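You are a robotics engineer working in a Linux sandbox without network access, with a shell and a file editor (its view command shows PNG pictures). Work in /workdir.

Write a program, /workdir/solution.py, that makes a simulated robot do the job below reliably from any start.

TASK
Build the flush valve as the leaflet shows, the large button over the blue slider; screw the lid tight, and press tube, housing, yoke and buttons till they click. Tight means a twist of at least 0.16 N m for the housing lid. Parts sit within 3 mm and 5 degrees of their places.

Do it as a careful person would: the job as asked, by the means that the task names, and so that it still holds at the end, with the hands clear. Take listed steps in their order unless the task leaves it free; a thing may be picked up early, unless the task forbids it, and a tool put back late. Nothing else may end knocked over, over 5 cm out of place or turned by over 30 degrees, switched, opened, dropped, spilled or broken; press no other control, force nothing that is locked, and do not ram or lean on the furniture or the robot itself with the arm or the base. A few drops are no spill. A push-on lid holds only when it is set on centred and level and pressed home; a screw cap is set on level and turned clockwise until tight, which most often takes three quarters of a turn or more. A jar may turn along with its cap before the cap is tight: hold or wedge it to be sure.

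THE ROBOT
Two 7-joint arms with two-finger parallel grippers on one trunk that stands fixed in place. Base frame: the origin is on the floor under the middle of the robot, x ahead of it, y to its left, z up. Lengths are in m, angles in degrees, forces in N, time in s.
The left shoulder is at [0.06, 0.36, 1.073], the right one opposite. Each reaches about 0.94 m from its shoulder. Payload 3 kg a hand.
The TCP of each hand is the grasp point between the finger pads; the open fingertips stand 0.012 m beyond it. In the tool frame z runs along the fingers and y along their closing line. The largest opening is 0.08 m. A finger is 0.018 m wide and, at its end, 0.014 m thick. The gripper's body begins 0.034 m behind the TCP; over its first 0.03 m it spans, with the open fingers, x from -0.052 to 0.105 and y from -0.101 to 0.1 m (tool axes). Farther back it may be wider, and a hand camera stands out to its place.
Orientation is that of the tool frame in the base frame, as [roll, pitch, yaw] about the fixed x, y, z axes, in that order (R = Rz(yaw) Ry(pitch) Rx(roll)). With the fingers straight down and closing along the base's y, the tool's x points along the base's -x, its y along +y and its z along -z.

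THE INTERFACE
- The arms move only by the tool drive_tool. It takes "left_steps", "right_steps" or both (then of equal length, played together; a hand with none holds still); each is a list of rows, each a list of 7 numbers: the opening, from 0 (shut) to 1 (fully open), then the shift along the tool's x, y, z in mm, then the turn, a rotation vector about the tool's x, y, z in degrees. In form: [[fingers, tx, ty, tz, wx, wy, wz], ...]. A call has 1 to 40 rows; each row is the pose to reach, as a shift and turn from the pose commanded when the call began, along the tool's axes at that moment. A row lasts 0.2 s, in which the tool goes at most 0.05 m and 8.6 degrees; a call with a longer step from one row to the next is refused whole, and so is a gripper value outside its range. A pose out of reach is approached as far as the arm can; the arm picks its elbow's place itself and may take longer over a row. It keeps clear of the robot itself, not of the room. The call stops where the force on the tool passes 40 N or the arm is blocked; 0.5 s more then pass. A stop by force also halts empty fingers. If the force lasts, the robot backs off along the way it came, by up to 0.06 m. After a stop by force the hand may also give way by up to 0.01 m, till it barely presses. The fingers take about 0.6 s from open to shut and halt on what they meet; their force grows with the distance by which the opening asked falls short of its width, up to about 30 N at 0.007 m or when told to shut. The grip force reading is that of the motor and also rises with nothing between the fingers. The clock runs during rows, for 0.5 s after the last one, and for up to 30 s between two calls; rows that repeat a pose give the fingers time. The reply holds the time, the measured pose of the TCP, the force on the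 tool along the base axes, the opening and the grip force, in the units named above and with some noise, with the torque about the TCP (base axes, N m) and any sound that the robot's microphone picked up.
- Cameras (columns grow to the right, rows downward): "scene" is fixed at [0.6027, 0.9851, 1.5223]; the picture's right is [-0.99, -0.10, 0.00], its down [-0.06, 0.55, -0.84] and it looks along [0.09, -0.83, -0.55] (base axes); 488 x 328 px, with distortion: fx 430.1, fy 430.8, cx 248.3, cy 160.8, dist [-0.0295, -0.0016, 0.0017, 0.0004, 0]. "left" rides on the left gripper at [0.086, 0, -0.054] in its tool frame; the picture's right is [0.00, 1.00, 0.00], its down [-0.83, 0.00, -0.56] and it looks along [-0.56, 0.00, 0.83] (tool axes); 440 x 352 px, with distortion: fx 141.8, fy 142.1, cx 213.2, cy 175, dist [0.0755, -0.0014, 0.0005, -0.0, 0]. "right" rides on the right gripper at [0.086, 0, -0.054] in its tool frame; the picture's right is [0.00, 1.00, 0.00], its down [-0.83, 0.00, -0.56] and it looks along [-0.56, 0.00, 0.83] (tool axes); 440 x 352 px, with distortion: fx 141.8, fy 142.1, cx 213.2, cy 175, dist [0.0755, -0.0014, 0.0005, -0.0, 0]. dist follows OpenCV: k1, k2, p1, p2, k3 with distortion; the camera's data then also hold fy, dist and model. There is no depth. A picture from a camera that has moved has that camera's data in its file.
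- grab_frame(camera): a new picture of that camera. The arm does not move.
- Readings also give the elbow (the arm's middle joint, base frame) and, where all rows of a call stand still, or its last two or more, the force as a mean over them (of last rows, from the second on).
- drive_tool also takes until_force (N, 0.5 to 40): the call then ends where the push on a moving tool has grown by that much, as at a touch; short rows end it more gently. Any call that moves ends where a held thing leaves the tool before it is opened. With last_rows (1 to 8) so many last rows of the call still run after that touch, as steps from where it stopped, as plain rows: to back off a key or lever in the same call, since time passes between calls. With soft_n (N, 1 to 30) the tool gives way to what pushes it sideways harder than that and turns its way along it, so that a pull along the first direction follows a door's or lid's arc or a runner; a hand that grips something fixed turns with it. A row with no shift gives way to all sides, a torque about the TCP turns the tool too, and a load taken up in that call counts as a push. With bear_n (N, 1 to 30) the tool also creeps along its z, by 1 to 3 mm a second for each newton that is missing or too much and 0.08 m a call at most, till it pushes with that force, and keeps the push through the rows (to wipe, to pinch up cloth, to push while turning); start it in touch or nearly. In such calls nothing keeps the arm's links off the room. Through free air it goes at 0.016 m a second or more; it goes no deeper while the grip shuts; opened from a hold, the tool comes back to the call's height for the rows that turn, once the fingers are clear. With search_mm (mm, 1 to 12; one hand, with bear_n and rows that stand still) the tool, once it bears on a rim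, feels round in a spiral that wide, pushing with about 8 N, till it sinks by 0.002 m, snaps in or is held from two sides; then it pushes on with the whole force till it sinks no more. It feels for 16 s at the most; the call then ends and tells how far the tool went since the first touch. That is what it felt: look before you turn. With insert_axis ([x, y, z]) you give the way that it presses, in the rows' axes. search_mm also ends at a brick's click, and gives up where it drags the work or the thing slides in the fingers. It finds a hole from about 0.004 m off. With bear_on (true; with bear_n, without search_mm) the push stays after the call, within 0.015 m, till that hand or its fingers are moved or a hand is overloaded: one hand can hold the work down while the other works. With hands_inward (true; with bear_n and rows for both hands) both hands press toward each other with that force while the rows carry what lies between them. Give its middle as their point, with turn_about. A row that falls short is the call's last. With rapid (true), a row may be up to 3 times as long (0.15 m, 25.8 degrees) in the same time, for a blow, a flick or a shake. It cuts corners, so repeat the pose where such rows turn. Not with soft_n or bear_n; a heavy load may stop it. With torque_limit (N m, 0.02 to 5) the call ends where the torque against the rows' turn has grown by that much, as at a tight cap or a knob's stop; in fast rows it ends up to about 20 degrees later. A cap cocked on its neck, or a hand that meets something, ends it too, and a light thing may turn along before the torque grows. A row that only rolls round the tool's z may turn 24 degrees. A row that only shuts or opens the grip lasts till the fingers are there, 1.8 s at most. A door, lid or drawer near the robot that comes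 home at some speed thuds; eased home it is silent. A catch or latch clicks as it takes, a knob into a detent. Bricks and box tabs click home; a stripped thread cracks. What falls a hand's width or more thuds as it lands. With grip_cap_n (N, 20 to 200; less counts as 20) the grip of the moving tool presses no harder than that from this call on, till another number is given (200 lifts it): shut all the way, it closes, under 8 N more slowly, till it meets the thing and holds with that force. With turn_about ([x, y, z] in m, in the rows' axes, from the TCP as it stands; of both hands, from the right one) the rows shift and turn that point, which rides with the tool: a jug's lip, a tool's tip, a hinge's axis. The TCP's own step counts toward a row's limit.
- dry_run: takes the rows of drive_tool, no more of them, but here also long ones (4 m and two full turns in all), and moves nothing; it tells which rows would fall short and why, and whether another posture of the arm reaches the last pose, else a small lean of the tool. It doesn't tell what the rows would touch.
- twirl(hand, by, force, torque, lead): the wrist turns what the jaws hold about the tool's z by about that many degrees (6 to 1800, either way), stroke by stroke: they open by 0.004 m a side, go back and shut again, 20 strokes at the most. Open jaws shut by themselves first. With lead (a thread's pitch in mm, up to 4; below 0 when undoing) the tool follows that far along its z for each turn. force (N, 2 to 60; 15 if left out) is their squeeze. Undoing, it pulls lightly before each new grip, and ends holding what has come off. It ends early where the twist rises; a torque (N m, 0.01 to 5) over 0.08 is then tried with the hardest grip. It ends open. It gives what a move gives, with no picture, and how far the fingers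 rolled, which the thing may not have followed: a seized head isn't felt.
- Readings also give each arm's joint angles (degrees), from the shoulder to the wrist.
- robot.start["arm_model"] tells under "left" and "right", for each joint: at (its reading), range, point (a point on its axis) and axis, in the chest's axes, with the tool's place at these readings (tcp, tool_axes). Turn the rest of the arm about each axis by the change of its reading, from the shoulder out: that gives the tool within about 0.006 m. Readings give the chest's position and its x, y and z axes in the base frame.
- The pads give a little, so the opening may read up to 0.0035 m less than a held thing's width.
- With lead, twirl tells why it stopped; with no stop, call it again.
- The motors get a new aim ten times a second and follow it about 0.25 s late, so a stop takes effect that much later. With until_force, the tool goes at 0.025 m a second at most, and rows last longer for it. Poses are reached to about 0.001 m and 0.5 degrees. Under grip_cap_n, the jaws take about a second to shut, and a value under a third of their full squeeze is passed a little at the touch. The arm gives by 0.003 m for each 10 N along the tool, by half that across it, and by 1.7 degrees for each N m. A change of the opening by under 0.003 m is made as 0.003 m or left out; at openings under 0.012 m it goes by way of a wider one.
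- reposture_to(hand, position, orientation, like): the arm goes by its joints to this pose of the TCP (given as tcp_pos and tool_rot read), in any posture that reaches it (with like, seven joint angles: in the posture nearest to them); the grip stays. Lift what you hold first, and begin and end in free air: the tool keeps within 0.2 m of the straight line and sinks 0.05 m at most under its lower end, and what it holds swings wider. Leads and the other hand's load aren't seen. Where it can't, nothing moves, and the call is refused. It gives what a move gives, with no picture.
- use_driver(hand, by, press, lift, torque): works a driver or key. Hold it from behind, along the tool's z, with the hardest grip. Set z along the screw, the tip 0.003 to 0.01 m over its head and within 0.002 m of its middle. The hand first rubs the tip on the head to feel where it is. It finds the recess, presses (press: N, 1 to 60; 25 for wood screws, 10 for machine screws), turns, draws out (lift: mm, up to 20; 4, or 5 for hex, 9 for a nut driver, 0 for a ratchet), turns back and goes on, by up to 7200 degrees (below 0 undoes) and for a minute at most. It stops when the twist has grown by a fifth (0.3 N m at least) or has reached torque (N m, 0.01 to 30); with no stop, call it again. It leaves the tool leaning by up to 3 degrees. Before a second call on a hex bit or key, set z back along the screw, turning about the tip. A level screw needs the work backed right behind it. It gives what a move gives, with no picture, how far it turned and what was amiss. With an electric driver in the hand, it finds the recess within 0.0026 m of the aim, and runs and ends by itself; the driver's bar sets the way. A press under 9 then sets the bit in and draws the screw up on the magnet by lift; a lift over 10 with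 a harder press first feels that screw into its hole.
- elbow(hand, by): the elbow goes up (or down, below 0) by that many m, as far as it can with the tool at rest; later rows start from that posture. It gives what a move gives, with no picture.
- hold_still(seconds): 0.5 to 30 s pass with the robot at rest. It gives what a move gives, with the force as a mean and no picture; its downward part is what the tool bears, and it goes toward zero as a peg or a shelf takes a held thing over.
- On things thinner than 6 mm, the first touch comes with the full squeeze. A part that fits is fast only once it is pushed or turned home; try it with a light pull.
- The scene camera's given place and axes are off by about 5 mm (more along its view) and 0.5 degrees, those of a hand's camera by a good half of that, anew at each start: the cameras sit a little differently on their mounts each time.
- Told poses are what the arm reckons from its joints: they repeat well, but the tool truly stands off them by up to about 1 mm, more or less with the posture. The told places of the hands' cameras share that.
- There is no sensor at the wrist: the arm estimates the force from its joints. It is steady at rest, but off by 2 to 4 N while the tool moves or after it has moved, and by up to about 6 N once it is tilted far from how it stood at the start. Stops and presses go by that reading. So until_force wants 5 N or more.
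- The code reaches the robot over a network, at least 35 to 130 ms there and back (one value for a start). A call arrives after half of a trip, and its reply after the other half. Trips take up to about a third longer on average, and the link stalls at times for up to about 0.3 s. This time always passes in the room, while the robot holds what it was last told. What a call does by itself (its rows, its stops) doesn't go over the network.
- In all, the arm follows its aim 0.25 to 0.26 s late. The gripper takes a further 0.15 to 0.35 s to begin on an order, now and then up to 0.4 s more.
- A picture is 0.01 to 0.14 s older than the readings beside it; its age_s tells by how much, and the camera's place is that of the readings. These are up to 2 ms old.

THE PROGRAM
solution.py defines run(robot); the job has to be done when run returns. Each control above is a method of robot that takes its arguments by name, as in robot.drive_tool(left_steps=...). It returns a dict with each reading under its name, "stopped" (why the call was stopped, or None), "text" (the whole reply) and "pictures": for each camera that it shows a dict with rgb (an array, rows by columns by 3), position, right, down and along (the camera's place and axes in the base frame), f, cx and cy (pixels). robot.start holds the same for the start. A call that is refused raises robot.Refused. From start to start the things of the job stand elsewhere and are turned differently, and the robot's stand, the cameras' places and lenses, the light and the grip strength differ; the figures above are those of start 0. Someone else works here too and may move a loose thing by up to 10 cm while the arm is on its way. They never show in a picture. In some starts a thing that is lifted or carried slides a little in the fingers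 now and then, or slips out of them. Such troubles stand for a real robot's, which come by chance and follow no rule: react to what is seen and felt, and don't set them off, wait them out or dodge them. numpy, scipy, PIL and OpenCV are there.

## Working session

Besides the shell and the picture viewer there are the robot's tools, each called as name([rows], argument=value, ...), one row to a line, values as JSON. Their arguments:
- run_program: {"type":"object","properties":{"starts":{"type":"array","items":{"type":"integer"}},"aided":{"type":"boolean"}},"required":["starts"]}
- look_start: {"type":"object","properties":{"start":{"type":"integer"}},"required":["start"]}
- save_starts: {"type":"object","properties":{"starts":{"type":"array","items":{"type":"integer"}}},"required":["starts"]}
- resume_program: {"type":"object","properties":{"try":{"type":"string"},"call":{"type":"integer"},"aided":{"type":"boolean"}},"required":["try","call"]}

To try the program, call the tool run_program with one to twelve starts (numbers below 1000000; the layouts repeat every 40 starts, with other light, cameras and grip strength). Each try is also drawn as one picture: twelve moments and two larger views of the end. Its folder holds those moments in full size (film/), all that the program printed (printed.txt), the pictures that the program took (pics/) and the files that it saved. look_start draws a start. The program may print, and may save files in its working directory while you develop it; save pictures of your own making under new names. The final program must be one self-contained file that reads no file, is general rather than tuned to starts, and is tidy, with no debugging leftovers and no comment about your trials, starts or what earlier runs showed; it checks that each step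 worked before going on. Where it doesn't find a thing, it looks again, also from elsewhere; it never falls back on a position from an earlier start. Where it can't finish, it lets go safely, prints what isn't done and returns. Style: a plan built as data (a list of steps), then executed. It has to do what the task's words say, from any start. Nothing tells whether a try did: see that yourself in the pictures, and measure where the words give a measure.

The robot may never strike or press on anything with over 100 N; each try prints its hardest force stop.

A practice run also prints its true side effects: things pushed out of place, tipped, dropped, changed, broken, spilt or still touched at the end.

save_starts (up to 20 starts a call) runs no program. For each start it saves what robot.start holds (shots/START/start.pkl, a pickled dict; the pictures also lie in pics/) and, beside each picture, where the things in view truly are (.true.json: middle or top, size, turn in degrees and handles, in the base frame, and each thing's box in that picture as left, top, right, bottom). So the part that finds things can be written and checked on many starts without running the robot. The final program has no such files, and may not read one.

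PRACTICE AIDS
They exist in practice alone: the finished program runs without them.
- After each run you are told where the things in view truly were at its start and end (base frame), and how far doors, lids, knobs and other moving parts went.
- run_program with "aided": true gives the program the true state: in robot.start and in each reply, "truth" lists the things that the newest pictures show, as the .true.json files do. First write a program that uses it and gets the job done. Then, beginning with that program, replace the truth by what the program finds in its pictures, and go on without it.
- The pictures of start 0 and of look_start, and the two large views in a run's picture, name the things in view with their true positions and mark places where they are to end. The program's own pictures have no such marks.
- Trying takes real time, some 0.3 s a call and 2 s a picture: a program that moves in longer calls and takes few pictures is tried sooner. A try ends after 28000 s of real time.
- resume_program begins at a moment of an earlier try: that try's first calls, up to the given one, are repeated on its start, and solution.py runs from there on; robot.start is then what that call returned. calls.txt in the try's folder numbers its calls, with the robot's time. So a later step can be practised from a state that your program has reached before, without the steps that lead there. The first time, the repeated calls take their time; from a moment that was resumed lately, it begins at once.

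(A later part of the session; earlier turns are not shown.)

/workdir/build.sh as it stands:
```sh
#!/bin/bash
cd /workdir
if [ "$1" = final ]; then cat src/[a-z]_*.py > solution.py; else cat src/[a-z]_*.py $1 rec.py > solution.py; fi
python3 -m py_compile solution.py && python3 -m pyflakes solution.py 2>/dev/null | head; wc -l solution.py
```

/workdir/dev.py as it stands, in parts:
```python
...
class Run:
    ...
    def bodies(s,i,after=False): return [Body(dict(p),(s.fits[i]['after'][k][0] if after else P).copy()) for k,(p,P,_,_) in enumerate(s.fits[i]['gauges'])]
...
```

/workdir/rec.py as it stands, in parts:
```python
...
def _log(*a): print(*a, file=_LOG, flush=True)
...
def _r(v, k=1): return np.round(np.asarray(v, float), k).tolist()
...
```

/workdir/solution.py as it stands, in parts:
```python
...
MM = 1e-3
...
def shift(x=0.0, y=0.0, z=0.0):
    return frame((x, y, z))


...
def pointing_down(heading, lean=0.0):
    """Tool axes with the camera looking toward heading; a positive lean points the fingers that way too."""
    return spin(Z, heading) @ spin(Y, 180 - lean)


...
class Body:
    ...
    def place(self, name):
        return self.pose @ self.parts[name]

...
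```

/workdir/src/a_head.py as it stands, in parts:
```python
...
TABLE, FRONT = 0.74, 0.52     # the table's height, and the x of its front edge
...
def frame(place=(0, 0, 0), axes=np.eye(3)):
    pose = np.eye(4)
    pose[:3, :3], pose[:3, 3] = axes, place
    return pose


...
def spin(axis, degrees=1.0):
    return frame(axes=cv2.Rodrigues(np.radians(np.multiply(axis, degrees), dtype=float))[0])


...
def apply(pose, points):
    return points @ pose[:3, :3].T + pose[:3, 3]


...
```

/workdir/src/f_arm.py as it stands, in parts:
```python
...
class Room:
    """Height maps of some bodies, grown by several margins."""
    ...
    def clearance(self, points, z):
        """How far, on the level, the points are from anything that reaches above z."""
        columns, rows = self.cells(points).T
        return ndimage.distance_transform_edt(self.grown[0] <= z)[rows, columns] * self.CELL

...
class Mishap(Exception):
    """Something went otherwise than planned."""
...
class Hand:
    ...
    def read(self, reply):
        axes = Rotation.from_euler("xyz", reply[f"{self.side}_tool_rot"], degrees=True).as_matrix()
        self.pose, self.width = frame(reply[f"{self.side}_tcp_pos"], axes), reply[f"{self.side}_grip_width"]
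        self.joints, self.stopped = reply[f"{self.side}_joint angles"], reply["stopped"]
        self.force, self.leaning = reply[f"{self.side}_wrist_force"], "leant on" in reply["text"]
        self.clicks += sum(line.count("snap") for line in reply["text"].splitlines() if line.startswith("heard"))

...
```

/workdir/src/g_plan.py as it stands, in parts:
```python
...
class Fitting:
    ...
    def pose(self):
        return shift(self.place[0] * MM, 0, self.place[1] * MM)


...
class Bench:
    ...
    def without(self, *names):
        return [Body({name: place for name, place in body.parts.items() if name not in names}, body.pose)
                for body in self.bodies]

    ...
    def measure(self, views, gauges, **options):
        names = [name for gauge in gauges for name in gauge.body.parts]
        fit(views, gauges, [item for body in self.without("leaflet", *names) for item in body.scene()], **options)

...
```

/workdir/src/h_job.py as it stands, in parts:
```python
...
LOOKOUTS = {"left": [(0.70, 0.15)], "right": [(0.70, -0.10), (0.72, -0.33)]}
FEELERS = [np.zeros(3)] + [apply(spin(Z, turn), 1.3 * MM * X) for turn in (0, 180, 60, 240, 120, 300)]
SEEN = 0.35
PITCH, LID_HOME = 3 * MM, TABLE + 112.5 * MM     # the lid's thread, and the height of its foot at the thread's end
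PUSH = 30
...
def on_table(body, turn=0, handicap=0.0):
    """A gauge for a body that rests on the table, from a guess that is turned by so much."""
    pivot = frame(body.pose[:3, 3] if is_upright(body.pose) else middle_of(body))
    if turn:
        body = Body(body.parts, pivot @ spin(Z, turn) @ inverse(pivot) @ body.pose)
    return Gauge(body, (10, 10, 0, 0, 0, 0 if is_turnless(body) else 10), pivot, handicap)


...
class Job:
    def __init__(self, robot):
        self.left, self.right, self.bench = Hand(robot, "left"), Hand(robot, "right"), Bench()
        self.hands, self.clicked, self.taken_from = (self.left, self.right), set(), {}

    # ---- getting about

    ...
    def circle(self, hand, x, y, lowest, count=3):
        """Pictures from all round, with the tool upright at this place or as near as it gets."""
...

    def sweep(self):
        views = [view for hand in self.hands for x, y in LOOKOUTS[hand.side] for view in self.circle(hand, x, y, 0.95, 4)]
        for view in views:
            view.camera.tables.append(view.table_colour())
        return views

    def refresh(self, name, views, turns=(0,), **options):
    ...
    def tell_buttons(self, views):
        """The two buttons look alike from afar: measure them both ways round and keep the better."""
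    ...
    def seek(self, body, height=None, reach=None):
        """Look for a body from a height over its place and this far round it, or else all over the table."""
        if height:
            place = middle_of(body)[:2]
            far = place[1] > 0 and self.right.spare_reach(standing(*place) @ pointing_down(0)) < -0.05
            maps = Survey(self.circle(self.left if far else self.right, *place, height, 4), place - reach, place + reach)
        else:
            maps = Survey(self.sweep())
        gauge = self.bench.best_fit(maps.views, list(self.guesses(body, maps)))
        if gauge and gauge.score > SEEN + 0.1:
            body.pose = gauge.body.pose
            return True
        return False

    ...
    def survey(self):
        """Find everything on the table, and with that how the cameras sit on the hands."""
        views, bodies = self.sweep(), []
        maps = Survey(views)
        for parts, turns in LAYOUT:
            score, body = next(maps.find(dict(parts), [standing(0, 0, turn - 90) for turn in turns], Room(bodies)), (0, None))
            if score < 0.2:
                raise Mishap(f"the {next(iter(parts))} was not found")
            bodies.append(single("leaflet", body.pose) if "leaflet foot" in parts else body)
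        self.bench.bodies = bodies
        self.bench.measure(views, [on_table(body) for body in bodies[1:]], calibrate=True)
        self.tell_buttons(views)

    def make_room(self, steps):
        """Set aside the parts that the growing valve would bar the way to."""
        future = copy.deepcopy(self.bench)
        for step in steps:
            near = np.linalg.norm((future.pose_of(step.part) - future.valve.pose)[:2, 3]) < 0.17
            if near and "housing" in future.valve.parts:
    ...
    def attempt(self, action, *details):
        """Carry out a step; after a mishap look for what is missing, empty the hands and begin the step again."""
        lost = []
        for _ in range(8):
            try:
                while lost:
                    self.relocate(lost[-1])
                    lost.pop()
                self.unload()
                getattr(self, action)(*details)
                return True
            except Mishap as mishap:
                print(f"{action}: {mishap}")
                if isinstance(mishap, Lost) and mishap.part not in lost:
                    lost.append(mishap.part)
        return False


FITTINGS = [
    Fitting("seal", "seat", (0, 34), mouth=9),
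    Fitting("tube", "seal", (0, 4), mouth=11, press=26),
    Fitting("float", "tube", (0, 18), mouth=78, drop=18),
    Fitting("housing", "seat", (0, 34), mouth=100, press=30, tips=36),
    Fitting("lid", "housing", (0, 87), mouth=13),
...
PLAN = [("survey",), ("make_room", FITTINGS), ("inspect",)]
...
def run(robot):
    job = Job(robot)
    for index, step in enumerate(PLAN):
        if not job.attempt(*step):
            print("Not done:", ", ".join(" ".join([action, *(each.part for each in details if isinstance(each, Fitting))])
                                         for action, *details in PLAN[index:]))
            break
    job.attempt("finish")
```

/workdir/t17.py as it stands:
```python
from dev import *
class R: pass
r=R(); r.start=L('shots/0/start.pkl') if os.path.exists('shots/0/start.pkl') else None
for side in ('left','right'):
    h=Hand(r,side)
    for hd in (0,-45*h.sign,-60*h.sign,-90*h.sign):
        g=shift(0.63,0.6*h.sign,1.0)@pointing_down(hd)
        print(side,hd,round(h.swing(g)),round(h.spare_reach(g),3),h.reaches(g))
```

```bash
cd /workdir && grep "!!\|^[A-Z]" runs/035_start107/trace.txt | cut -c1-120 | tr '\n' ';'; echo; awk '/^SLIDE_VALVE/{f=1;n=0} f{print; if(++n>17)f=0}' runs/035_start107/trace.txt | grep -v "  fit.*x1 " | cut -c1-200; ./build.sh
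```

```text
INSPECT  cpu6;!!TRUTH #33 post is 64 mm off, at [0.841, -0.102, 0.744] yaw -171.0 tilt 90;RELOCATE post #1 cpu9;SEEK    cpu9;SEEK    cpu13;TIP post #1 cpu17;CLEAR_ROUND post #1 cpu18;SLIDE_VALVE  cpu18;INSPECT  cpu19;TIP post #1 cpu22;TAKE post #1 right cost 6.0 lean 8 cpu23;!!MISHAP the post #1 has slipped out of the fingers;RELOCATE post #1 cpu23;SETTLE  cpu23;SEEK    cpu23;SEEK    cpu26;TIP post #1 cpu29;TAKE post #1 right cost 14.8 lean 8 cpu30;SET_DOWN   cpu30;SETTLE  cpu30;RELOCATE post #1 cpu30;SEEK    cpu30;SEEK    cpu33;TAKE post #1 right cost 1.1 lean 0 cpu36;INSERT post #1  cpu37;VERIFY post #1 cpu37;TAKE post #2 right cost 1.0 lean 0 cpu38;INSERT post #2  cpu38;VERIFY post #2 cpu39;TAKE blue slider right cost 1.7 lean 0 cpu40;INSERT blue slider  cpu40;VERIFY blue slider cpu40;TAKE green slider right cost 3.1 lean 0 cpu42;!!TRUTH #201 slider is 97 mm off, at [0.591, -0.243, 0.752] yaw -101.0 tilt 0;!!MISHAP the green slider is not where it was;RELOCATE green slider cpu42;SEEK    cpu42;SEEK    cpu45;TAKE green slider right cost 1.3 lean 0 cpu49;INSERT green slider  cpu50;VERIFY green slider cpu50;FACE_YOKE  cpu51;TAKE yoke right cost 0.4 lean 0 cpu51;INSERT yoke  cpu52;VERIFY yoke cpu53;PRESS yoke cpu54;SLIDE_VALVE  cpu54;INSPECT  cpu55;TAKE large button right cost 1.4 lean 0 cpu61;INSERT large button  cpu61;VERIFY large button cpu62;PRESS large button cpu63;TAKE small button right cost 1.8 lean 0 cpu63;INSERT small button  cpu63;VERIFY small button cpu64;PRESS small button cpu65;FINISH  cpu65;
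SLIDE_VALVE  cpu18
   #54 t593 r n20  p[0.7855, -0.0927, 0.9476] F[1.6, 0.5, -0.5] Tz-0.04 w0.0726 q51,-7,6,70,-34  
   #55 t597 r n17  p[0.753, -0.0747, 0.9468] F[2.4, 1.9, 0.1] Tz-0.06 w0.0726 q45,13,-10,65,-149  
   #56 t599 r n6  p[0.7505, -0.0729, 0.9471] F[-0.6, -0.4, -0.6] Tz0.04 w0.0726 q45,16,-12,65,-163  
   #58 t602 r n8  p[0.7503, -0.0733, 0.8925] F[-1.3, 0.9, 0.5] Tz0.0 w0.0726 q48,15,-13,60,-162  
   #60 t603 r n3  p[0.7501, -0.0729, 0.8928] F[0.3, 0.9, 0.8] Tz0.04 w0.0726 q48,15,-13,60,-163  
   #61 t605 r n7 {'until_force': 8} p[0.7502, -0.0731, 0.8671] F[-0.8, -0.4, 1.4] Tz0.09 w0.0726 q50,15,-14,57,-163  
   #62 t606 r n1  p[0.7502, -0.0732, 0.8671] F[-0.8, -0.6, 1.4] Tz0.09 w0.0565 q50,15,-14,57,-163  
   #63 t611 r n20  p[0.6399, 0.0072, 0.8671] F[-0.5, -0.4, 0.8] Tz0.01 w0.0565 q39,16,-14,48,-152  
   #64 t612 r n1  p[0.64, 0.007, 0.8671] F[-0.1, -1.0, 0.6] Tz0.0 w0.0706 q39,16,-14,48,-152  
   #65 t614 r n5  p[0.6404, 0.0071, 0.9072] F[-0.1, 0.5, -2.1] Tz0.07 w0.0706 q36,18,-13,52,-152  
INSPECT  cpu19
   #66 t616 r n7  p[0.6403, 0.0073, 0.9044] F[0.0, 0.9, 0.9] Tz0.11 w0.0706 q36,19,-14,52,-157  
   #68 t618 r n8  p[0.6404, 0.0071, 0.9046] F[-2.4, 0.0, -0.5] Tz0.08 w0.0706 q35,-2,2,52,-46  
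   #70 t620 r n8  p[0.6406, 0.0067, 0.9045] F[-0.8, 1.2, -1.0] Tz0.03 w0.0706 q37,-23,18,53,65  
  fit133 v71x3 seat..lid at[0.6398, 0.0072, 0.8525] -169.0 t0 moved[-0.5, 0.5, 0.0][0.0, 0.0, -0.6] sc0.76 err[-0.2, 1.2, -0.1] yaw-33 tilt0 best4 of[62, 63, 66, 67, 76, 67, 66, 63, 62]
SLIDE_VALVE  cpu54
   #277 t973 r n8  p[0.6396, 0.0063, 0.9812] F[1.1, 1.7, -1.0] Tz-0.08 w0.0497 q33,34,-20,62,-147  
   #279 t975 r n8  p[0.6411, 0.0071, 0.9261] F[0.5, 1.7, -0.4] Tz-0.01 w0.0497 q37,31,-22,57,-146  
   #281 t977 r n3  p[0.6401, 0.007, 0.9263] F[1.8, 2.4, -0.1] Tz0.0 w0.0497 q37,31,-22,56,-146  
   #282 t979 r n9 {'until_force': 8} p[0.6402, 0.007, 0.8938] F[-0.8, 0.8, 1.0] Tz0.14 w0.0497 q40,29,-23,53,-145  
   #283 t981 r n1  p[0.6403, 0.0067, 0.8933] F[-0.8, 0.5, 0.9] Tz0.14 w0.0359 q40,30,-23,53,-145  
   #284 t984 r n12  p[0.6005, 0.0669, 0.8933] F[0.8, -0.2, 0.2] Tz-0.03 w0.0359 q40,30,-24,54,-138  
   #285 t985 r n1  p[0.6005, 0.067, 0.8933] F[0.1, 0.0, 0.2] Tz-0.02 w0.0497 q40,30,-24,54,-138  
   #286 t986 r n5  p[0.5998, 0.0665, 0.934] F[-0.9, 0.4, 0.2] Tz-0.07 w0.0497 q37,32,-22,58,-139  
INSPECT  cpu55
   #287 t989 r n8  p[0.6013, 0.0667, 0.9311] F[2.2, 1.2, 0.2] Tz0.09 w0.0497 q38,34,-24,58,-152  
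   #289 t991 r n8  p[0.6011, 0.0666, 0.9311] F[-0.3, 0.6, 1.4] Tz0.01 w0.0497 q34,14,-9,55,-40  
   #291 t993 r n8  p[0.6015, 0.0666, 0.9312] F[-0.5, 0.4, 0.4] Tz0.09 w0.0497 q33,-6,4,54,72  
  fit627 v292x3 seat..yoke at[0.6001, 0.0673, 0.8765] -169.4 t0 moved[-0.5, 0.6, 0.0][0.0, 0.0, 0.1] sc0.74 err[-0.9, 1.3, -0.1] yaw-0 tilt0 best4 of[38, 42, 47, 59, 73, 56, 45, 40, 38]
  fit632 v292x3 seat..yoke at[0.6001, 0.0674, 0.8765] -169.3 t0 moved[-0.0, 0.0, 0.0][0.0, 0.0, 0.1] sc0.75 err[-0.9, 1.4, -0.1] yaw-0 tilt0 
  cam [-1.2, 0.5, -2.7] [0.2, 0.29, -0.04]
1673 solution.py
```

resume_program(try="032_start105", call=0, aided=true)

```text
refused: call: 1 to 1021 in that try
```

```bash
cd /workdir && cat > exp/resume.py <<'EOF'


_plain_run = run
def run(robot):
    robot.start["pictures"] = {side: robot.grab_frame(camera=side)["pictures"][side] for side in ("left", "right")}
    _plain_run(robot)
EOF
./build.sh exp/resume.py
```

```text
1679 solution.py
```

resume_program(try="032_start105", call=28, aided=true)

```text
start 105: the program ran to its end; ended at 896 s after 451 calls; force stops 0; side effects: none; picture: runs/036_start105/film.png
truly, at the start (base frame, m): valve seat middle [0.716, -0.106, 0.761], turned -81.0 degrees; valve seal middle [0.577, 0.039, 0.748], turned -68.0 degrees; ring float middle [0.583, 0.159, 0.757], turned -94.0 degrees; guide post middle [0.843, -0.24, 0.788], turned -89.0 degrees; level slider middle [0.632, -0.238, 0.752], turned -108.0 degrees; guide post middle [0.844, -0.294, 0.788], turned -89.0 degrees; level slider middle [0.594, -0.195, 0.752], turned -74.0 degrees; lift tube middle [0.842, -0.178, 0.804], turned -89.0 degrees; valve housing middle [0.72, 0.119, 0.785], turned -100.0 degrees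; housing lid middle [0.786, 0.226, 0.748], turned -97.0 degrees; button yoke middle [0.634, -0.436, 0.752], turned -103.0 degrees; large push button middle [0.699, -0.218, 0.749], turned -66.0 degrees; small push button middle [0.632, -0.333, 0.749], turned -121.0 degrees
truly, at the end (base frame, m): valve seat middle [0.757, -0.07, 0.761], turned -156.0 degrees; level slider middle [0.796, -0.054, 0.83], turned -158.0 degrees; guide post middle [0.72, -0.086, 0.844], turned -68.0 degrees; level slider middle [0.72, -0.085, 0.83], turned -156.0 degrees; lift tube middle [0.757, -0.071, 0.826], turned -157.0 degrees; valve housing middle [0.757, -0.07, 0.819], turned -157.0 degrees; housing lid middle [0.757, -0.07, 0.86], turned 166.0 degrees; button yoke middle [0.757, -0.07, 0.889], turned -157.0 degrees; large push button middle [0.769, -0.065, 0.902], turned -157.0 degrees; small push button middle [0.741, -0.077, 0.902], turned -157.0 degrees
```

```bash
cd /workdir; grep "!!\|^[A-Z]" runs/036_start105/trace.txt | cut -c1-120 | sed 's/ cpu[0-9]*//' | tr '\n' ';'; echo; grep -A16 "^SURVEY" runs/036_start105/trace.txt >/dev/null; grep "button" runs/036_start105/trace.txt | head -8 | cut -c1-190; grep -B1 -A2 "search_mm" runs/036_start105/trace.txt | cut -c1-200; grep -c . runs/036_start105/trace.txt
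```

```text
SURVEY ;MAKE_ROOM ;INSPECT ;TAKE seal right cost 0.3 lean 0;INSERT seal ;VERIFY seal;TAKE tube right cost 0.4 lean 8;INSERT tube ;VERIFY tube;PRESS tube;TAKE float right cost 1.0 lean 0;INSERT float ;VERIFY float;TAKE housing right cost 0.7 lean 8;INSERT housing ;VERIFY housing;PRESS housing;SLIDE_VALVE ;INSPECT ;TAKE lid left cost 3.5 lean 0;SET_DOWN  ;SETTLE ;TAKE lid right cost 0.3 lean 0;INSERT lid ;VERIFY lid;TIGHTEN ;SCREW_DOWN ;INSPECT ;SCREW_DOWN ;INSPECT ;SCREW_DOWN ;INSPECT ;SCREW_DOWN ;INSPECT ;TWIST_HOME ;INSPECT ;SLIDE_VALVE ;TAKE post #1 right cost 1.5 lean 0;INSERT post #1 ;VERIFY post #1;TAKE post #2 right cost 1.0 lean 0;INSERT post #2 ;VERIFY post #2;TAKE blue slider right cost 1.7 lean 0;INSERT blue slider ;VERIFY blue slider;TAKE green slider right cost 1.2 lean 0;INSERT green slider ;VERIFY green slider;FACE_YOKE ;TAKE yoke right cost 0.5 lean 0;INSERT yoke ;VERIFY yoke;PRESS yoke;TAKE large button right cost 1.3 lean 0;INSERT large button ;VERIFY large button;PRESS large button;TAKE small button right cost 1.2 lean 0;INSERT small button ;VERIFY small button;PRESS small button;FINISH ;
  fit0 v30x12 large button at[0.7, -0.2181, 0.74] -66.0 t0 moved[-0.0, -0.1, 0.0][0.0, 0.0, 9.0] sc0.92 err[1.0, -0.1, -0.0] yaw0 tilt0 
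  fit0 v30x12 small button at[0.6328, -0.333, 0.74] -120.9 t0 moved[0.8, 1.0, 0.0][0.0, 0.0, -0.9] sc0.91 err[0.8, -0.0, -0.0] yaw0 tilt0 
  fit6 v30x12 large button at[0.6358, -0.3283, 0.74] 56.8 t0 moved[3.0, 4.8, 0.0][0.0, 0.0, 27.7] sc0.43 err[-63.2, -110.3, -0.0] yaw123 tilt0 best5 of[41, 35, 37, 35, 22, 42]
  fit10 v30x12 small button at[0.6958, -0.2188, 0.74] 23.3 t0 moved[-4.1, -0.7, 0.0][0.0, 0.0, -0.7] sc0.42 err[63.8, 114.2, -0.0] yaw144 tilt0 best3 of[37, 36, 30, 41, 28, 38]
  fit13 v30x12 large button at[0.7, -0.2181, 0.74] -65.9 t0 moved[0.0, 0.0, 0.0][0.0, 0.0, 0.1] sc0.92 err[1.0, -0.1, -0.0] yaw0 tilt0 best0 of[92, 92, 33, 35, 51, 92]
  fit20 v30x12 small button at[0.6327, -0.3331, 0.74] -118.8 t0 moved[-0.0, -0.1, 0.0][0.0, 0.0, -27.9] sc0.92 err[0.7, -0.1, -0.0] yaw2 tilt0 best1 of[91, 91, 60, 57, 61, 90]
TAKE large button right cost 1.3 lean 0 cpu59
  fit285 v407x1 large button at[0.7, -0.2182, 0.74] -66.0 t0 moved[-0.0, -0.2, 0.0][0.0, 0.0, -0.1] sc0.94 err[1.0, -0.2, -0.0] yaw-0 tilt0 best0 of[94, 28]
551
```

```bash
cd /workdir && python3 - <<'EOF'
p='src/h_job.py'; s=open(p).read()
s=s.replace('''    def sweep(self):
        views = [view for hand in self.hands for x, y in LOOKOUTS[hand.side] for view in self.circle(hand, x, y, 0.95, 4)]
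''','''    def sweep(self):
        """Pictures of the whole table, each time from other places."""
        step = next(self.sidesteps)
        views = [view for hand in self.hands for lookout in LOOKOUTS[hand.side]
                 for view in self.circle(hand, *np.add(lookout, step), 0.95, 4)]
''')
s=s.replace('''self.taken_from = (self.left, self.right), set(), {}
''','''self.taken_from = (self.left, self.right), set(), {}
        self.sidesteps = itertools.cycle(SIDESTEPS)
''')
s=s.replace('''FEELERS = ''','''SIDESTEPS = [(0, 0), (-0.04, 0.07), (0.02, -0.07)]
FEELERS = ''',1)
s=s.replace('''        self.tell_buttons(views)
''','''        self.tell_buttons(views)
        gauges = [on_table(body) for body in bodies[1:]]
        self.bench.measure(views, gauges, reaches=(2, 1.5))
        for gauge in gauges:
            if gauge.score < FOUND:
                raise Mishap(f"the {next(iter(gauge.body.parts))} was not found")
''')
s=s.replace('''SEEN = 0.35
''','''SEEN, FOUND = 0.35, 0.45      # the share of its edges that has to show for a part to be in its place, or newly found
''')
s=s.replace("gauge.score > SEEN + 0.1","gauge.score > FOUND")
open(p,'w').write(s)
EOF
sed -n 1,60p src/h_job.py
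```

```text
# ---------------------------------------------------------------- the job

STAND = {"stand": np.eye(4), "tube": shift(-58 * MM, 0, 16 * MM),
         "post #1": shift(4 * MM, 0, 8 * MM), "post #2": shift(58 * MM, 0, 8 * MM)}
# What stands on the table, large things first, with the turns to try; 0 is square to the robot.
LAYOUT = [({"leaflet foot": np.eye(4)}, range(-35, 36, 5)), (STAND, range(-180, 180, 6))] + [
    ({name: np.eye(4)}, turns) for name, turns in (
        ("seat", range(-45, 45, 10)), ("housing", range(-90, 90, 10)), ("yoke", range(-90, 90, 8)),
        ("lid", [0]), ("float", [0]), ("seal", [0]),
        ("blue slider", range(-90, 90, 15)), ("green slider", range(-90, 90, 15)),
        ("large button", range(-90, 90, 15)), ("small button", range(-90, 90, 15)))]
LOOKOUTS = {"left": [(0.70, 0.15)], "right": [(0.70, -0.10), (0.72, -0.33)]}
SIDESTEPS = [(0, 0), (-0.04, 0.07), (0.02, -0.07)]
FEELERS = [np.zeros(3)] + [apply(spin(Z, turn), 1.3 * MM * X) for turn in (0, 180, 60, 240, 120, 300)]
SEEN, FOUND = 0.35, 0.45      # the share of its edges that has to show for a part to be in its place, or newly found
PITCH, LID_HOME = 3 * MM, TABLE + 112.5 * MM     # the lid's thread, and the height of its foot at the thread's end
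PUSH = 30
BERTH, WIDE_BERTH = 0.06, 0.2


def is_turnless(body):
    return all(map(is_round, body.parts)) and abs(body.pose[2, 2]) > 0.9


def on_table(body, turn=0, handicap=0.0):
    """A gauge for a body that rests on the table, from a guess that is turned by so much."""
    pivot = frame(body.pose[:3, 3] if is_upright(body.pose) else middle_of(body))
    if turn:
        body = Body(body.parts, pivot @ spin(Z, turn) @ inverse(pivot) @ body.pose)
    return Gauge(body, (10, 10, 0, 0, 0, 0 if is_turnless(body) else 10), pivot, handicap)


def divider_contrast(views, pose):
    """How much brighter the wall between the yoke's two pockets is than its surroundings, were the yoke at pose."""
    points = np.stack(np.meshgrid([2, 5.5, 9], np.arange(-11, 12), [24.8]), -1)[:, :, 0] * MM
    levels = [np.log(view.sample(view.rgb, view.project(apply(pose, points)), cv2.INTER_CUBIC).clip(0) + 10) for view in views]
    return np.mean(levels, (0, 1, 3)) @ (-1, 2, -1)


class Job:
    def __init__(self, robot):
        self.left, self.right, self.bench = Hand(robot, "left"), Hand(robot, "right"), Bench()
        self.hands, self.clicked, self.taken_from = (self.left, self.right), set(), {}
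        self.sidesteps = itertools.cycle(SIDESTEPS)

    # ---- getting about

    def travel(self, hand, goal):
        """Rise, go across clear of everything, and come down to goal."""
        room, start = Room(self.bench.bodies), hand.pose
        for z in itertools.count(max(start[2, 3], goal[2, 3]), 0.01):
            up, over = at_height(start, z), at_height(goal, z)
            if z > 1.05 or not any(room.tightness(hand.sweeps(pose)) for pose in [up, *hand.route(up, over, 0.02)]):
                break
        hand.go(hand.within_reach(up), hand.within_reach(over), goal)

    def park(self, hand):
        goal = shift(0.63, 0.6 * hand.sign, 1.0) @ pointing_down(-90 * hand.sign)
```

```bash
cd /workdir && cat > exp/shift.py <<'EOF'


# dev: believe the valve to be elsewhere, as if it had been moved; and survey three times
_plain_run, _insert, _SH = run, Job.insert, {}
def _ins(self, step, target):
    if _SH.pop(step.part, None):
        valve = self.bench.valve; room = Room(self.bench.without(*valve.parts))
        for _ in range(200):
            way = apply(spin(Z, _SH["rng"].uniform(0, 360)), X * _SH["rng"].uniform(0.04, 0.09)); p = valve.pose[:3, 3] + way
            if room.clearance(p[None], TABLE)[0] > 0.05 and np.linalg.norm((p - self.right.shoulder)[:2]) < 0.75 and p[0] > 0.6: break
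        _log("!!INJECT", step.part, _r(way, 3))
        valve.pose, target = frame(way) @ valve.pose, frame(way) @ target
    return _insert(self, step, target)
Job.insert = _ins
def run(robot):
    rng = np.random.default_rng(int(robot.start["pictures"]["scene"]["rgb"].sum()))
    _SH.update({FITTINGS[k].part: 1 for k in rng.permutation(12)[:4]}); print("shifts", list(_SH)); _SH["rng"] = rng
    PLAN[:0] = [("survey",)] * 2
    _plain_run(robot)
EOF
./build.sh exp/shift.py
```

```text
1702 solution.py
```

run_program(starts=[109,110,111,112], aided=true)

```text
start 109: the program ran to its end; ended at 1331 s after 698 calls; force stops 1, the hardest at 40 N; side effects: none; picture: runs/037_start109/film.png
truly, at the start (base frame, m): valve seat middle [0.706, -0.09, 0.761], turned -94.0 degrees; valve seal middle [0.63, 0.067, 0.748], turned -92.0 degrees; ring float middle [0.734, 0.177, 0.757], turned -57.0 degrees; guide post middle [0.811, -0.273, 0.788], turned -59.0 degrees; level slider middle [0.604, -0.213, 0.752], turned -133.0 degrees; guide post middle [0.838, -0.319, 0.788], turned -59.0 degrees; level slider middle [0.708, -0.24, 0.752], turned -117.0 degrees; lift tube middle [0.779, -0.219, 0.804], turned -59.0 degrees; valve housing middle [0.746, 0.061, 0.785], turned -114.0 degrees; housing lid middle [0.791, 0.284, 0.748], turned -79.0 degrees; button yoke middle [0.76, -0.472, 0.752], turned -120.0 degrees; large push button middle [0.598, -0.11, 0.749], turned -89.0 degrees; small push button middle [0.675, -0.324, 0.749], turned -128.0 degrees
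truly, at the end (base frame, m): valve seat middle [0.754, -0.1, 0.761], turned -167.0 degrees; guide post middle [0.794, -0.091, 0.844], turned -167.0 degrees; level slider middle [0.794, -0.091, 0.83], turned -167.0 degrees; guide post middle [0.715, -0.109, 0.844], turned -77.0 degrees; level slider middle [0.715, -0.109, 0.83], turned -168.0 degrees; valve housing middle [0.754, -0.1, 0.819], turned -167.0 degrees; housing lid middle [0.754, -0.1, 0.86], turned 174.0 degrees; button yoke middle [0.754, -0.1, 0.889], turned -168.0 degrees; large push button middle [0.767, -0.097, 0.902], turned -168.0 degrees; small push button middle [0.737, -0.104, 0.902], turned -167.0 degrees; post stand middle [0.809, -0.269, 0.754], turned -59.0 degrees
shifts ['post #1', 'seal', 'large button', 'small button']
inspect: the seat is not where it was
install: the seat is not where it was
install: the seal has slipped out of the fingers
install: the seat is not where it was
install: the seat is not where it was
install: the seat is not where it was

start 110: the program ran to its end; ended at 1149 s after 584 calls; force stops 0; side effects: none; picture: runs/037_start110/film.png
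truly, at the start (base frame, m): valve seat middle [0.716, -0.044, 0.761], turned -83.0 degrees; valve seal middle [0.684, 0.088, 0.748], turned -76.0 degrees; ring float middle [0.608, 0.066, 0.757], turned -121.0 degrees; guide post middle [0.807, -0.333, 0.788], turned -88.0 degrees; level slider middle [0.65, -0.215, 0.752], turned -69.0 degrees; guide post middle [0.809, -0.386, 0.788], turned -88.0 degrees; level slider middle [0.596, -0.286, 0.752], turned -51.0 degrees; lift tube middle [0.805, -0.271, 0.804], turned -88.0 degrees; valve housing middle [0.761, 0.103, 0.785], turned -93.0 degrees; housing lid middle [0.638, 0.281, 0.748], turned -71.0 degrees; button yoke middle [0.684, -0.393, 0.752], turned -61.0 degrees; large push button middle [0.649, -0.137, 0.749], turned -53.0 degrees; small push button middle [0.661, -0.3, 0.749], turned -118.0 degrees
truly, at the end (base frame, m): valve seat middle [0.722, -0.039, 0.761], turned -155.0 degrees; valve seal middle [0.723, -0.039, 0.782], turned -155.0 degrees; ring float middle [0.723, -0.039, 0.813], turned 38.0 degrees; guide post middle [0.76, -0.022, 0.844], turned 23.0 degrees; level slider middle [0.76, -0.022, 0.83], turned -157.0 degrees; guide post middle [0.685, -0.055, 0.844], turned -67.0 degrees; level slider middle [0.685, -0.055, 0.83], turned -157.0 degrees; lift tube middle [0.723, -0.039, 0.826], turned -140.0 degrees; valve housing middle [0.722, -0.039, 0.819], turned -156.0 degrees; housing lid middle [0.722, -0.039, 0.86], turned -167.0 degrees; button yoke middle [0.722, -0.039, 0.889], turned -157.0 degrees; large push button middle [0.734, -0.034, 0.902], turned 23.0 degrees; small push button middle [0.706, -0.046, 0.902], turned -157.0 degrees; post stand middle [0.807,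 -0.329, 0.754], turned -88.0 degrees
shifts ['blue slider', 'housing', 'large button', 'float']
install: the seat is not where it was
install: the seat is not where it was
install: the seat is not where it was
install: the seat is not where it was

start 111: the program ran to its end; ended at 1160 s after 604 calls; force stops 0; side effects: none; picture: runs/037_start111/film.png
truly, at the start (base frame, m): valve seat middle [0.698, -0.04, 0.761], turned -81.0 degrees; valve seal middle [0.558, 0.077, 0.748], turned -92.0 degrees; ring float middle [0.635, 0.145, 0.757], turned -88.0 degrees; guide post middle [0.804, -0.374, 0.788], turned -109.0 degrees; level slider middle [0.71, -0.154, 0.752], turned -76.0 degrees; guide post middle [0.787, -0.425, 0.788], turned -109.0 degrees; level slider middle [0.657, -0.208, 0.752], turned -72.0 degrees; lift tube middle [0.824, -0.315, 0.804], turned -109.0 degrees; valve housing middle [0.733, 0.095, 0.785], turned -56.0 degrees; housing lid middle [0.726, 0.291, 0.748], turned -106.0 degrees; button yoke middle [0.69, -0.442, 0.752], turned -107.0 degrees; large push button middle [0.765, -0.221, 0.749], turned -118.0 degrees; small push button middle [0.607, -0.267, 0.749], turned -79.0 degrees; post stand middle [0.806, -0.37, 0.754], turned -109.0 degrees
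truly, at the end (base frame, m): valve seat middle [0.708, -0.032, 0.761], turned -154.0 degrees; guide post middle [0.745, -0.014, 0.844], turned -155.0 degrees; level slider middle [0.745, -0.015, 0.83], turned -155.0 degrees; guide post middle [0.671, -0.049, 0.844], turned -65.0 degrees; level slider middle [0.672, -0.05, 0.83], turned -155.0 degrees; lift tube middle [0.708, -0.032, 0.826], turned 116.0 degrees; valve housing middle [0.708, -0.032, 0.819], turned -155.0 degrees; housing lid middle [0.708, -0.032, 0.86], turned -36.0 degrees; button yoke middle [0.708, -0.032, 0.889], turned -155.0 degrees; large push button middle [0.719, -0.026, 0.902], turned -154.0 degrees; small push button middle [0.692, -0.039, 0.902], turned -154.0 degrees; post stand middle [0.806, -0.37, 0.754], turned -109.0 degrees; worn cartridge middle [0.815, 0.92, 0.777], turned -110.0 degrees
shifts ['tube', 'seal', 'lid', 'large button']
install: the seat is not where it was
install: the seat is not where it was
install: the seat is not where it was
install: the seat is not where it was

start 112: the program ran to its end; ended at 1240 s after 638 calls; force stops 0; side effects: none; picture: runs/037_start112/film.png
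truly, at the start (base frame, m): valve seat middle [0.705, -0.041, 0.761], turned -100.0 degrees; valve seal middle [0.679, 0.069, 0.748], turned -115.0 degrees; ring float middle [0.6, 0.005, 0.757], turned -112.0 degrees; guide post middle [0.799, -0.241, 0.788], turned -97.0 degrees; level slider middle [0.601, -0.224, 0.752], turned -130.0 degrees; guide post middle [0.792, -0.294, 0.788], turned -97.0 degrees; level slider middle [0.748, -0.352, 0.752], turned -83.0 degrees; lift tube middle [0.807, -0.179, 0.804], turned -97.0 degrees; valve housing middle [0.796, 0.111, 0.785], turned -42.0 degrees; housing lid middle [0.643, 0.283, 0.748], turned -80.0 degrees; button yoke middle [0.672, -0.44, 0.752], turned -72.0 degrees; large push button middle [0.708, -0.134, 0.749], turned -113.0 degrees; small push button middle [0.67, -0.307, 0.749], turned -113.0 degrees; post stand middle [0.8, -0.237, 0.754], turned -97.0 degrees
truly, at the end (base frame, m): valve seat middle [0.714, -0.034, 0.761], turned -173.0 degrees; guide post middle [0.755, -0.029, 0.844], turned 7.0 degrees; level slider middle [0.755, -0.028, 0.83], turned -173.0 degrees; guide post middle [0.674, -0.04, 0.844], turned -82.0 degrees; level slider middle [0.674, -0.04, 0.83], turned -173.0 degrees; lift tube middle [0.714, -0.034, 0.826], turned -158.0 degrees; valve housing middle [0.714, -0.034, 0.819], turned -173.0 degrees; housing lid middle [0.714, -0.034, 0.86], turned -42.0 degrees; button yoke middle [0.714, -0.034, 0.889], turned -172.0 degrees; large push button middle [0.727, -0.033, 0.902], turned -172.0 degrees; small push button middle [0.697, -0.037, 0.902], turned -172.0 degrees
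shifts ['housing', 'lid', 'blue slider', 'small button']
install: the seat is not where it was
install: the seat is not where it was
install: the seat is not where it was
install: the seat is not where it was
```

```bash
cd /workdir; python3 chk.py 037; for d in runs/037*; do grep "^  fit.* v[0-9]*x12 " $d/trace.txt | grep -v best | awk '{for(i=1;i<=NF;i++) if($i ~ /^sc0/){s=substr($i,3); if(min==""||s<min){min=s;n=$3" "$4}}} END{print min,n}'; done; grep -h "!!TRUTH" runs/037*/trace.txt | grep -v "seat\|seal\|tube\|float\|housing\|lid\|post" | head; sed -n '/^# ---------------------------------------------------------------- the job/,$p' src/h_job.py | sed -n '185,215p;262,345p'
```

```text
037_start109 OK snaps 5 strokes (4, 1) leant 0 thud 0 search 0 mishaps 6 
037_start110 OK snaps 5 strokes (4, 1) leant 0 thud 0 search 0 mishaps 4 
037_start111 OK snaps 5 strokes (4, 1) leant 0 thud 0 search 0 mishaps 4 
037_start112 OK snaps 5 strokes (4, 1) leant 0 thud 0 search 0 mishaps 4 
0.74 yoke at[0.761,
0.70 lid at[0.6379,
0.71 seat at[0.6977,
0.68 stand..post #2
!!TRUTH #598 yoke is 55 mm off, at [0.754, -0.101, 0.889] yaw -168.0 tilt 0
!!TRUTH #652 yoke is 89 mm off, at [0.755, -0.1, 0.889] yaw -168.0 tilt 0
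!!TRUTH #652 large button is 89 mm off, at [0.767, -0.098, 0.902] yaw -168.0 tilt 0
!!TRUTH #517 yoke is 45 mm off, at [0.722, -0.039, 0.889] yaw -157.0 tilt 0
!!TRUTH #536 yoke is 84 mm off, at [0.707, -0.032, 0.889] yaw -155.0 tilt 0
!!TRUTH #594 yoke is 72 mm off, at [0.715, -0.035, 0.889] yaw -172.0 tilt 0
!!TRUTH #594 large button is 71 mm off, at [0.727, -0.033, 0.902] yaw -172.0 tilt 0
        view.load = hand.carried().scene()

    # ---- handling

    def grasp(self, name, move):
        """Look at a part from close by and shut the fingers on it; the pose that the tool was meant to have."""
        hand, planned, handling = self.use(move.hand), self.bench.pose_of(name), handling_of(name)
        width, tool = width_in(name, move.hold), planned @ inverse(move.hold)
        hand.opening = min(width + 2 * PLAY, hand.WIDEST)
        alone = len(self.bench.body_of(name).parts) == 1 and is_upright(planned)
        for clearance in (0.08, 0.025):
            self.travel(hand, hand.within_reach(at_height(tool, top_of(single(name, planned)) + clearance)))
            self.refresh(name, [hand.look()], (0, 90) if alone and handling.alike > 90 else [0])
            change = inverse(planned) @ self.bench.pose_of(name)
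            if np.linalg.norm(change[:3, 3]) > 8 * MM or np.linalg.norm(turn_of(change)) > 12:
                raise Mishap(f"the {name} has moved")
            tool = self.bench.pose_of(name) @ inverse(move.hold)
        hand.go(at_height(tool, hand.pose[2, 3]))
        hand.lower(tool[2, 3], 8, pace=4 * MM)
        if hand.pose[2, 3] > tool[2, 3] + 2.5 * MM:
            hand.rise(0.04)
            raise Lost(name, "could not be reached")
        hand.grip(width - 5 * MM if handling.soft else 0)
        if not handling.soft and abs(hand.width - width) > 3.5 * MM:
            hand.grip(width + 2 * PLAY)
            hand.rise(0.04)
            raise Lost(name, "was not gripped as meant")
        return tool

    def take(self, name, move):
        hand, tool = move.hand, self.grasp(name, move)
        part = single(name, self.bench.pose_of(name))
        return cheapest(self.bench.move(hand, name, self.bench.free_targets(part, (hand, self.right), also))
                        for hand in (self.right, self.left))

    def slide_valve(self, berth):
        """Draw the valve over the table to where it is well in reach and has that much room; tells if it was moved."""
        hand, valve, way = self.right, self.bench.valve, self.bench.way_out(self.right, berth)
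        name = next((each for each in ("yoke", "lid", "housing") if each in valve.parts), None)
        move = name and np.linalg.norm(way) > 0.015 and self.bench.move(hand, name, [(0, valve.place(name))])
        if move:
            self.grasp(name, move)
            hand.go(frame(way) @ hand.pose, pace=8 * MM)
            valve.pose = frame(way) @ valve.pose
            hand.grip(hand.width + 2 * PLAY)
            hand.rise(0.04)
            self.inspect()
        return bool(move)

    def clear_round(self, name):
        """Move the valve or a loose part that stands close to this one."""
        middle = middle_of(single(name, self.bench.pose_of(name)))
        gaps = {body: np.linalg.norm((body.points() - middle)[:, :2], axis=1).min() for body in self.bench.without(name)
                if "seat" in body.parts or len(body.parts) == 1 and kind_of(*body.parts) in HANDLING}
        for body in sorted((body for body in gaps if gaps[body] < 0.12), key=gaps.get):
            if "seat" in body.parts:
                if self.slide_valve(WIDE_BERTH):
                    return None
            elif move := self.way_aside(*body.parts, [body]):
                return self.carry(*body.parts, move)
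        raise Lost(name, "cannot be taken where it is")

    def tip(self, name):
        """Tip a fallen part toward upright, at a spot that has room for the leaning hand."""
        part, planner = single(name, self.bench.pose_of(name)), self.bench.planner(self.right, name)
        move, start = planner.tipping(part.pose, self.bench.spots(part, [self.right]))
        if not move:
            raise Lost(name, "cannot be stood up")
        if planner.taking(part.pose, move.hold) > 1:
            first = cheapest(self.bench.move(hand, name, [(0, start)]) for hand in (self.right, self.left))
            if not first:
                return self.clear_round(name)
            self.carry(name, first)
        self.carry(name, move)
        return self.relocate(name)

    def fetch(self, step):
        """Get a part into the right hand, by way of a free spot if that is better; the target that it is held for."""
        name, eased = step.part, False
        for _ in range(6):
            if not is_upright(self.bench.pose_of(name)):
                self.tip(name)
                continue
            if name == "yoke":
                self.face_yoke()
            move = self.bench.move(self.right, name, self.bench.targets(step))
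            best = move if eased or move and move.cost < DETOUR else cheapest([move, self.way_aside(name)])
            if best and best is move:
                self.take(name, move)
                return move.target
            if best:
                self.carry(name, best)
                eased = True
            elif not (eased and self.slide_valve(WIDE_BERTH)):
                self.clear_round(name)
        raise Mishap(f"there is no way to take the {name}")

    def insert(self, step, target):
        """Put the part that the right hand holds in its place."""
        hand, bench = self.right, self.bench

        def goal(height):
            return shift(z=(height - step.drop) * MM) @ target @ inverse(hand.load.pose)

        above = shift(z=hand.sag()) @ goal(step.mouth + 5)
        self.travel(hand, above)
        view, valve = hand.look(), on_table(Body(bench.valve.parts, bench.valve.pose))
        self.check_load(hand, view, np.arange(0, hand.sag(), 2 * MM))
        bench.measure([view], [valve])
        if valve.score < SEEN or distance(valve.body.pose, bench.valve.pose) > 3 * MM:
            raise Lost("seat")
        home, hover, hand.clicks = goal(step.drop)[2, 3], goal(step.mouth + 7), 0
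        entered = home + min(step.mouth / 2, 7) * MM
        for offset in FEELERS:
            hand.aim(frame(offset) @ hover)
```

```bash
cd /workdir && python3 - <<'EOF'
p='src/h_job.py'; s=open(p).read()
s=s.replace('''        goal = shift(0.63, 0.6 * hand.sign, 1.0) @ pointing_down(-90 * hand.sign)
''','''        """Wait beside the work, facing it."""
        goal = shift(0.63, 0.55 * hand.sign, 1.0) @ pointing_down(-90 * hand.sign, 25)
''')
s=s.replace('''FEELERS = [np.zeros(3)]''','''# Where to try a part that lands on the rim of its place.
FEELERS = [np.zeros(3)]''')
s=s.replace('''SEEN, FOUND = 0.35, 0.45      # the share of its edges that has to show for a part to be in its place, or newly found
PITCH, LID_HOME = 3 * MM, TABLE + 112.5 * MM     # the lid's thread, and the height of its foot at the thread's end
PUSH = 30
BERTH, WIDE_BERTH = 0.06, 0.2
''','''SEEN, FOUND = 0.35, 0.45                        # the share of a part's edges that has to show: where it was, and anew
PITCH, LID_HOME = 3 * MM, TABLE + 112.5 * MM    # the lid's thread, and the height of its foot at the thread's end
PUSH = 30                                       # N that hold the valve on the table while the lid is turned
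BERTH, WIDE_BERTH = 0.06, 0.2                   # room round the valve's axis: as a rule, and to get at a part beside it
''')
s=s.replace('''            print("Not done:", ", ".join(" ".join([action, *(each.part for each in details if isinstance(each, Fitting))])
                                         for action, *details in PLAN[index:]))
''','''            print("Not done:", ", ".join(describe(*each) for each in PLAN[index:]))
''')
s=s.replace('''def run(robot):''','''def describe(action, *details):
    return " ".join([*action.split("_"), *(each.part for each in details if isinstance(each, Fitting))])


def run(robot):''')
s=s.replace('''                print(f"{action}: {mishap}")''','''                print(f"{describe(action, *details)}: {mishap}")''')
open(p,'w').write(s)
EOF
tail -45 src/h_job.py; sed -i 's/for hd in .*/for hd in (-90*h.sign,):/; s/g=shift.*/g=shift(0.63,0.55*h.sign,1.0)@pointing_down(hd,25)/' t17.py; python3 t17.py; ./build.sh final; awk 'length>125' solution.py | wc -l; awk 'length>130' solution.py
```

```text
            try:
                while lost:
                    self.relocate(lost[-1])
                    lost.pop()
                self.unload()
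                getattr(self, action)(*details)
                return True
            except Mishap as mishap:
                print(f"{describe(action, *details)}: {mishap}")
                if isinstance(mishap, Lost) and mishap.part not in lost:
                    lost.append(mishap.part)
        return False


FITTINGS = [
    Fitting("seal", "seat", (0, 34), mouth=9),
    Fitting("tube", "seal", (0, 4), mouth=11, press=26),
    Fitting("float", "tube", (0, 18), mouth=78, drop=18),
    Fitting("housing", "seat", (0, 34), mouth=100, press=30, tips=36),
    Fitting("lid", "housing", (0, 87), mouth=13),
    Fitting("post #1", "housing", (-40.8, 30), mouth=14.5),
    Fitting("post #2", "housing", (40.8, 30), mouth=14.5),
    Fitting("blue slider", "housing", (-40.8, 44.5), mouth=65.5, drop=11),
    Fitting("green slider", "housing", (40.8, 44.5), mouth=65.5, drop=11),
    Fitting("yoke", "housing", (0, 102.5), mouth=7.5, press=25, tips=22),
    Fitting("large button", "yoke", (-12.3, 16.5), mouth=8.3, press=20),
    Fitting("small button", "yoke", (17.8, 16.5), mouth=8.3, press=20),
]
FOLLOW_UPS = {"housing": [("slide_valve", BERTH)], "lid": [("tighten",), ("slide_valve", BERTH)]}
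PLAN = [("survey",), ("make_room", FITTINGS), ("inspect",)]
for fitting in FITTINGS:
    PLAN += [("install", fitting)] + [("press", fitting)] * bool(fitting.press) + FOLLOW_UPS.get(fitting.part, [])


def describe(action, *details):
    return " ".join([*action.split("_"), *(each.part for each in details if isinstance(each, Fitting))])


def run(robot):
    job = Job(robot)
    for index, step in enumerate(PLAN):
        if not job.attempt(*step):
            print("Not done:", ", ".join(describe(*each) for each in PLAN[index:]))
            break
    job.attempt("finish")
left -90 -81 0.146 True
right 90 81 0.146 True
1590 solution.py
6
```

```bash
cd /workdir && sed -i 's/0.55 \* hand.sign, 1.0/0.6 * hand.sign, 1.0/' src/h_job.py && ./build.sh final && python3 -m pyflakes solution.py; grep -n -i "truth\|trace\|debug\|open(" solution.py; cp solution.py old/final1.py
```

```text
1590 solution.py
229:    """Trace rays through a scene of (solids, pose) pairs and onto the table: distance, stuff, face, item."""
python3.13: No module named pyflakes
```

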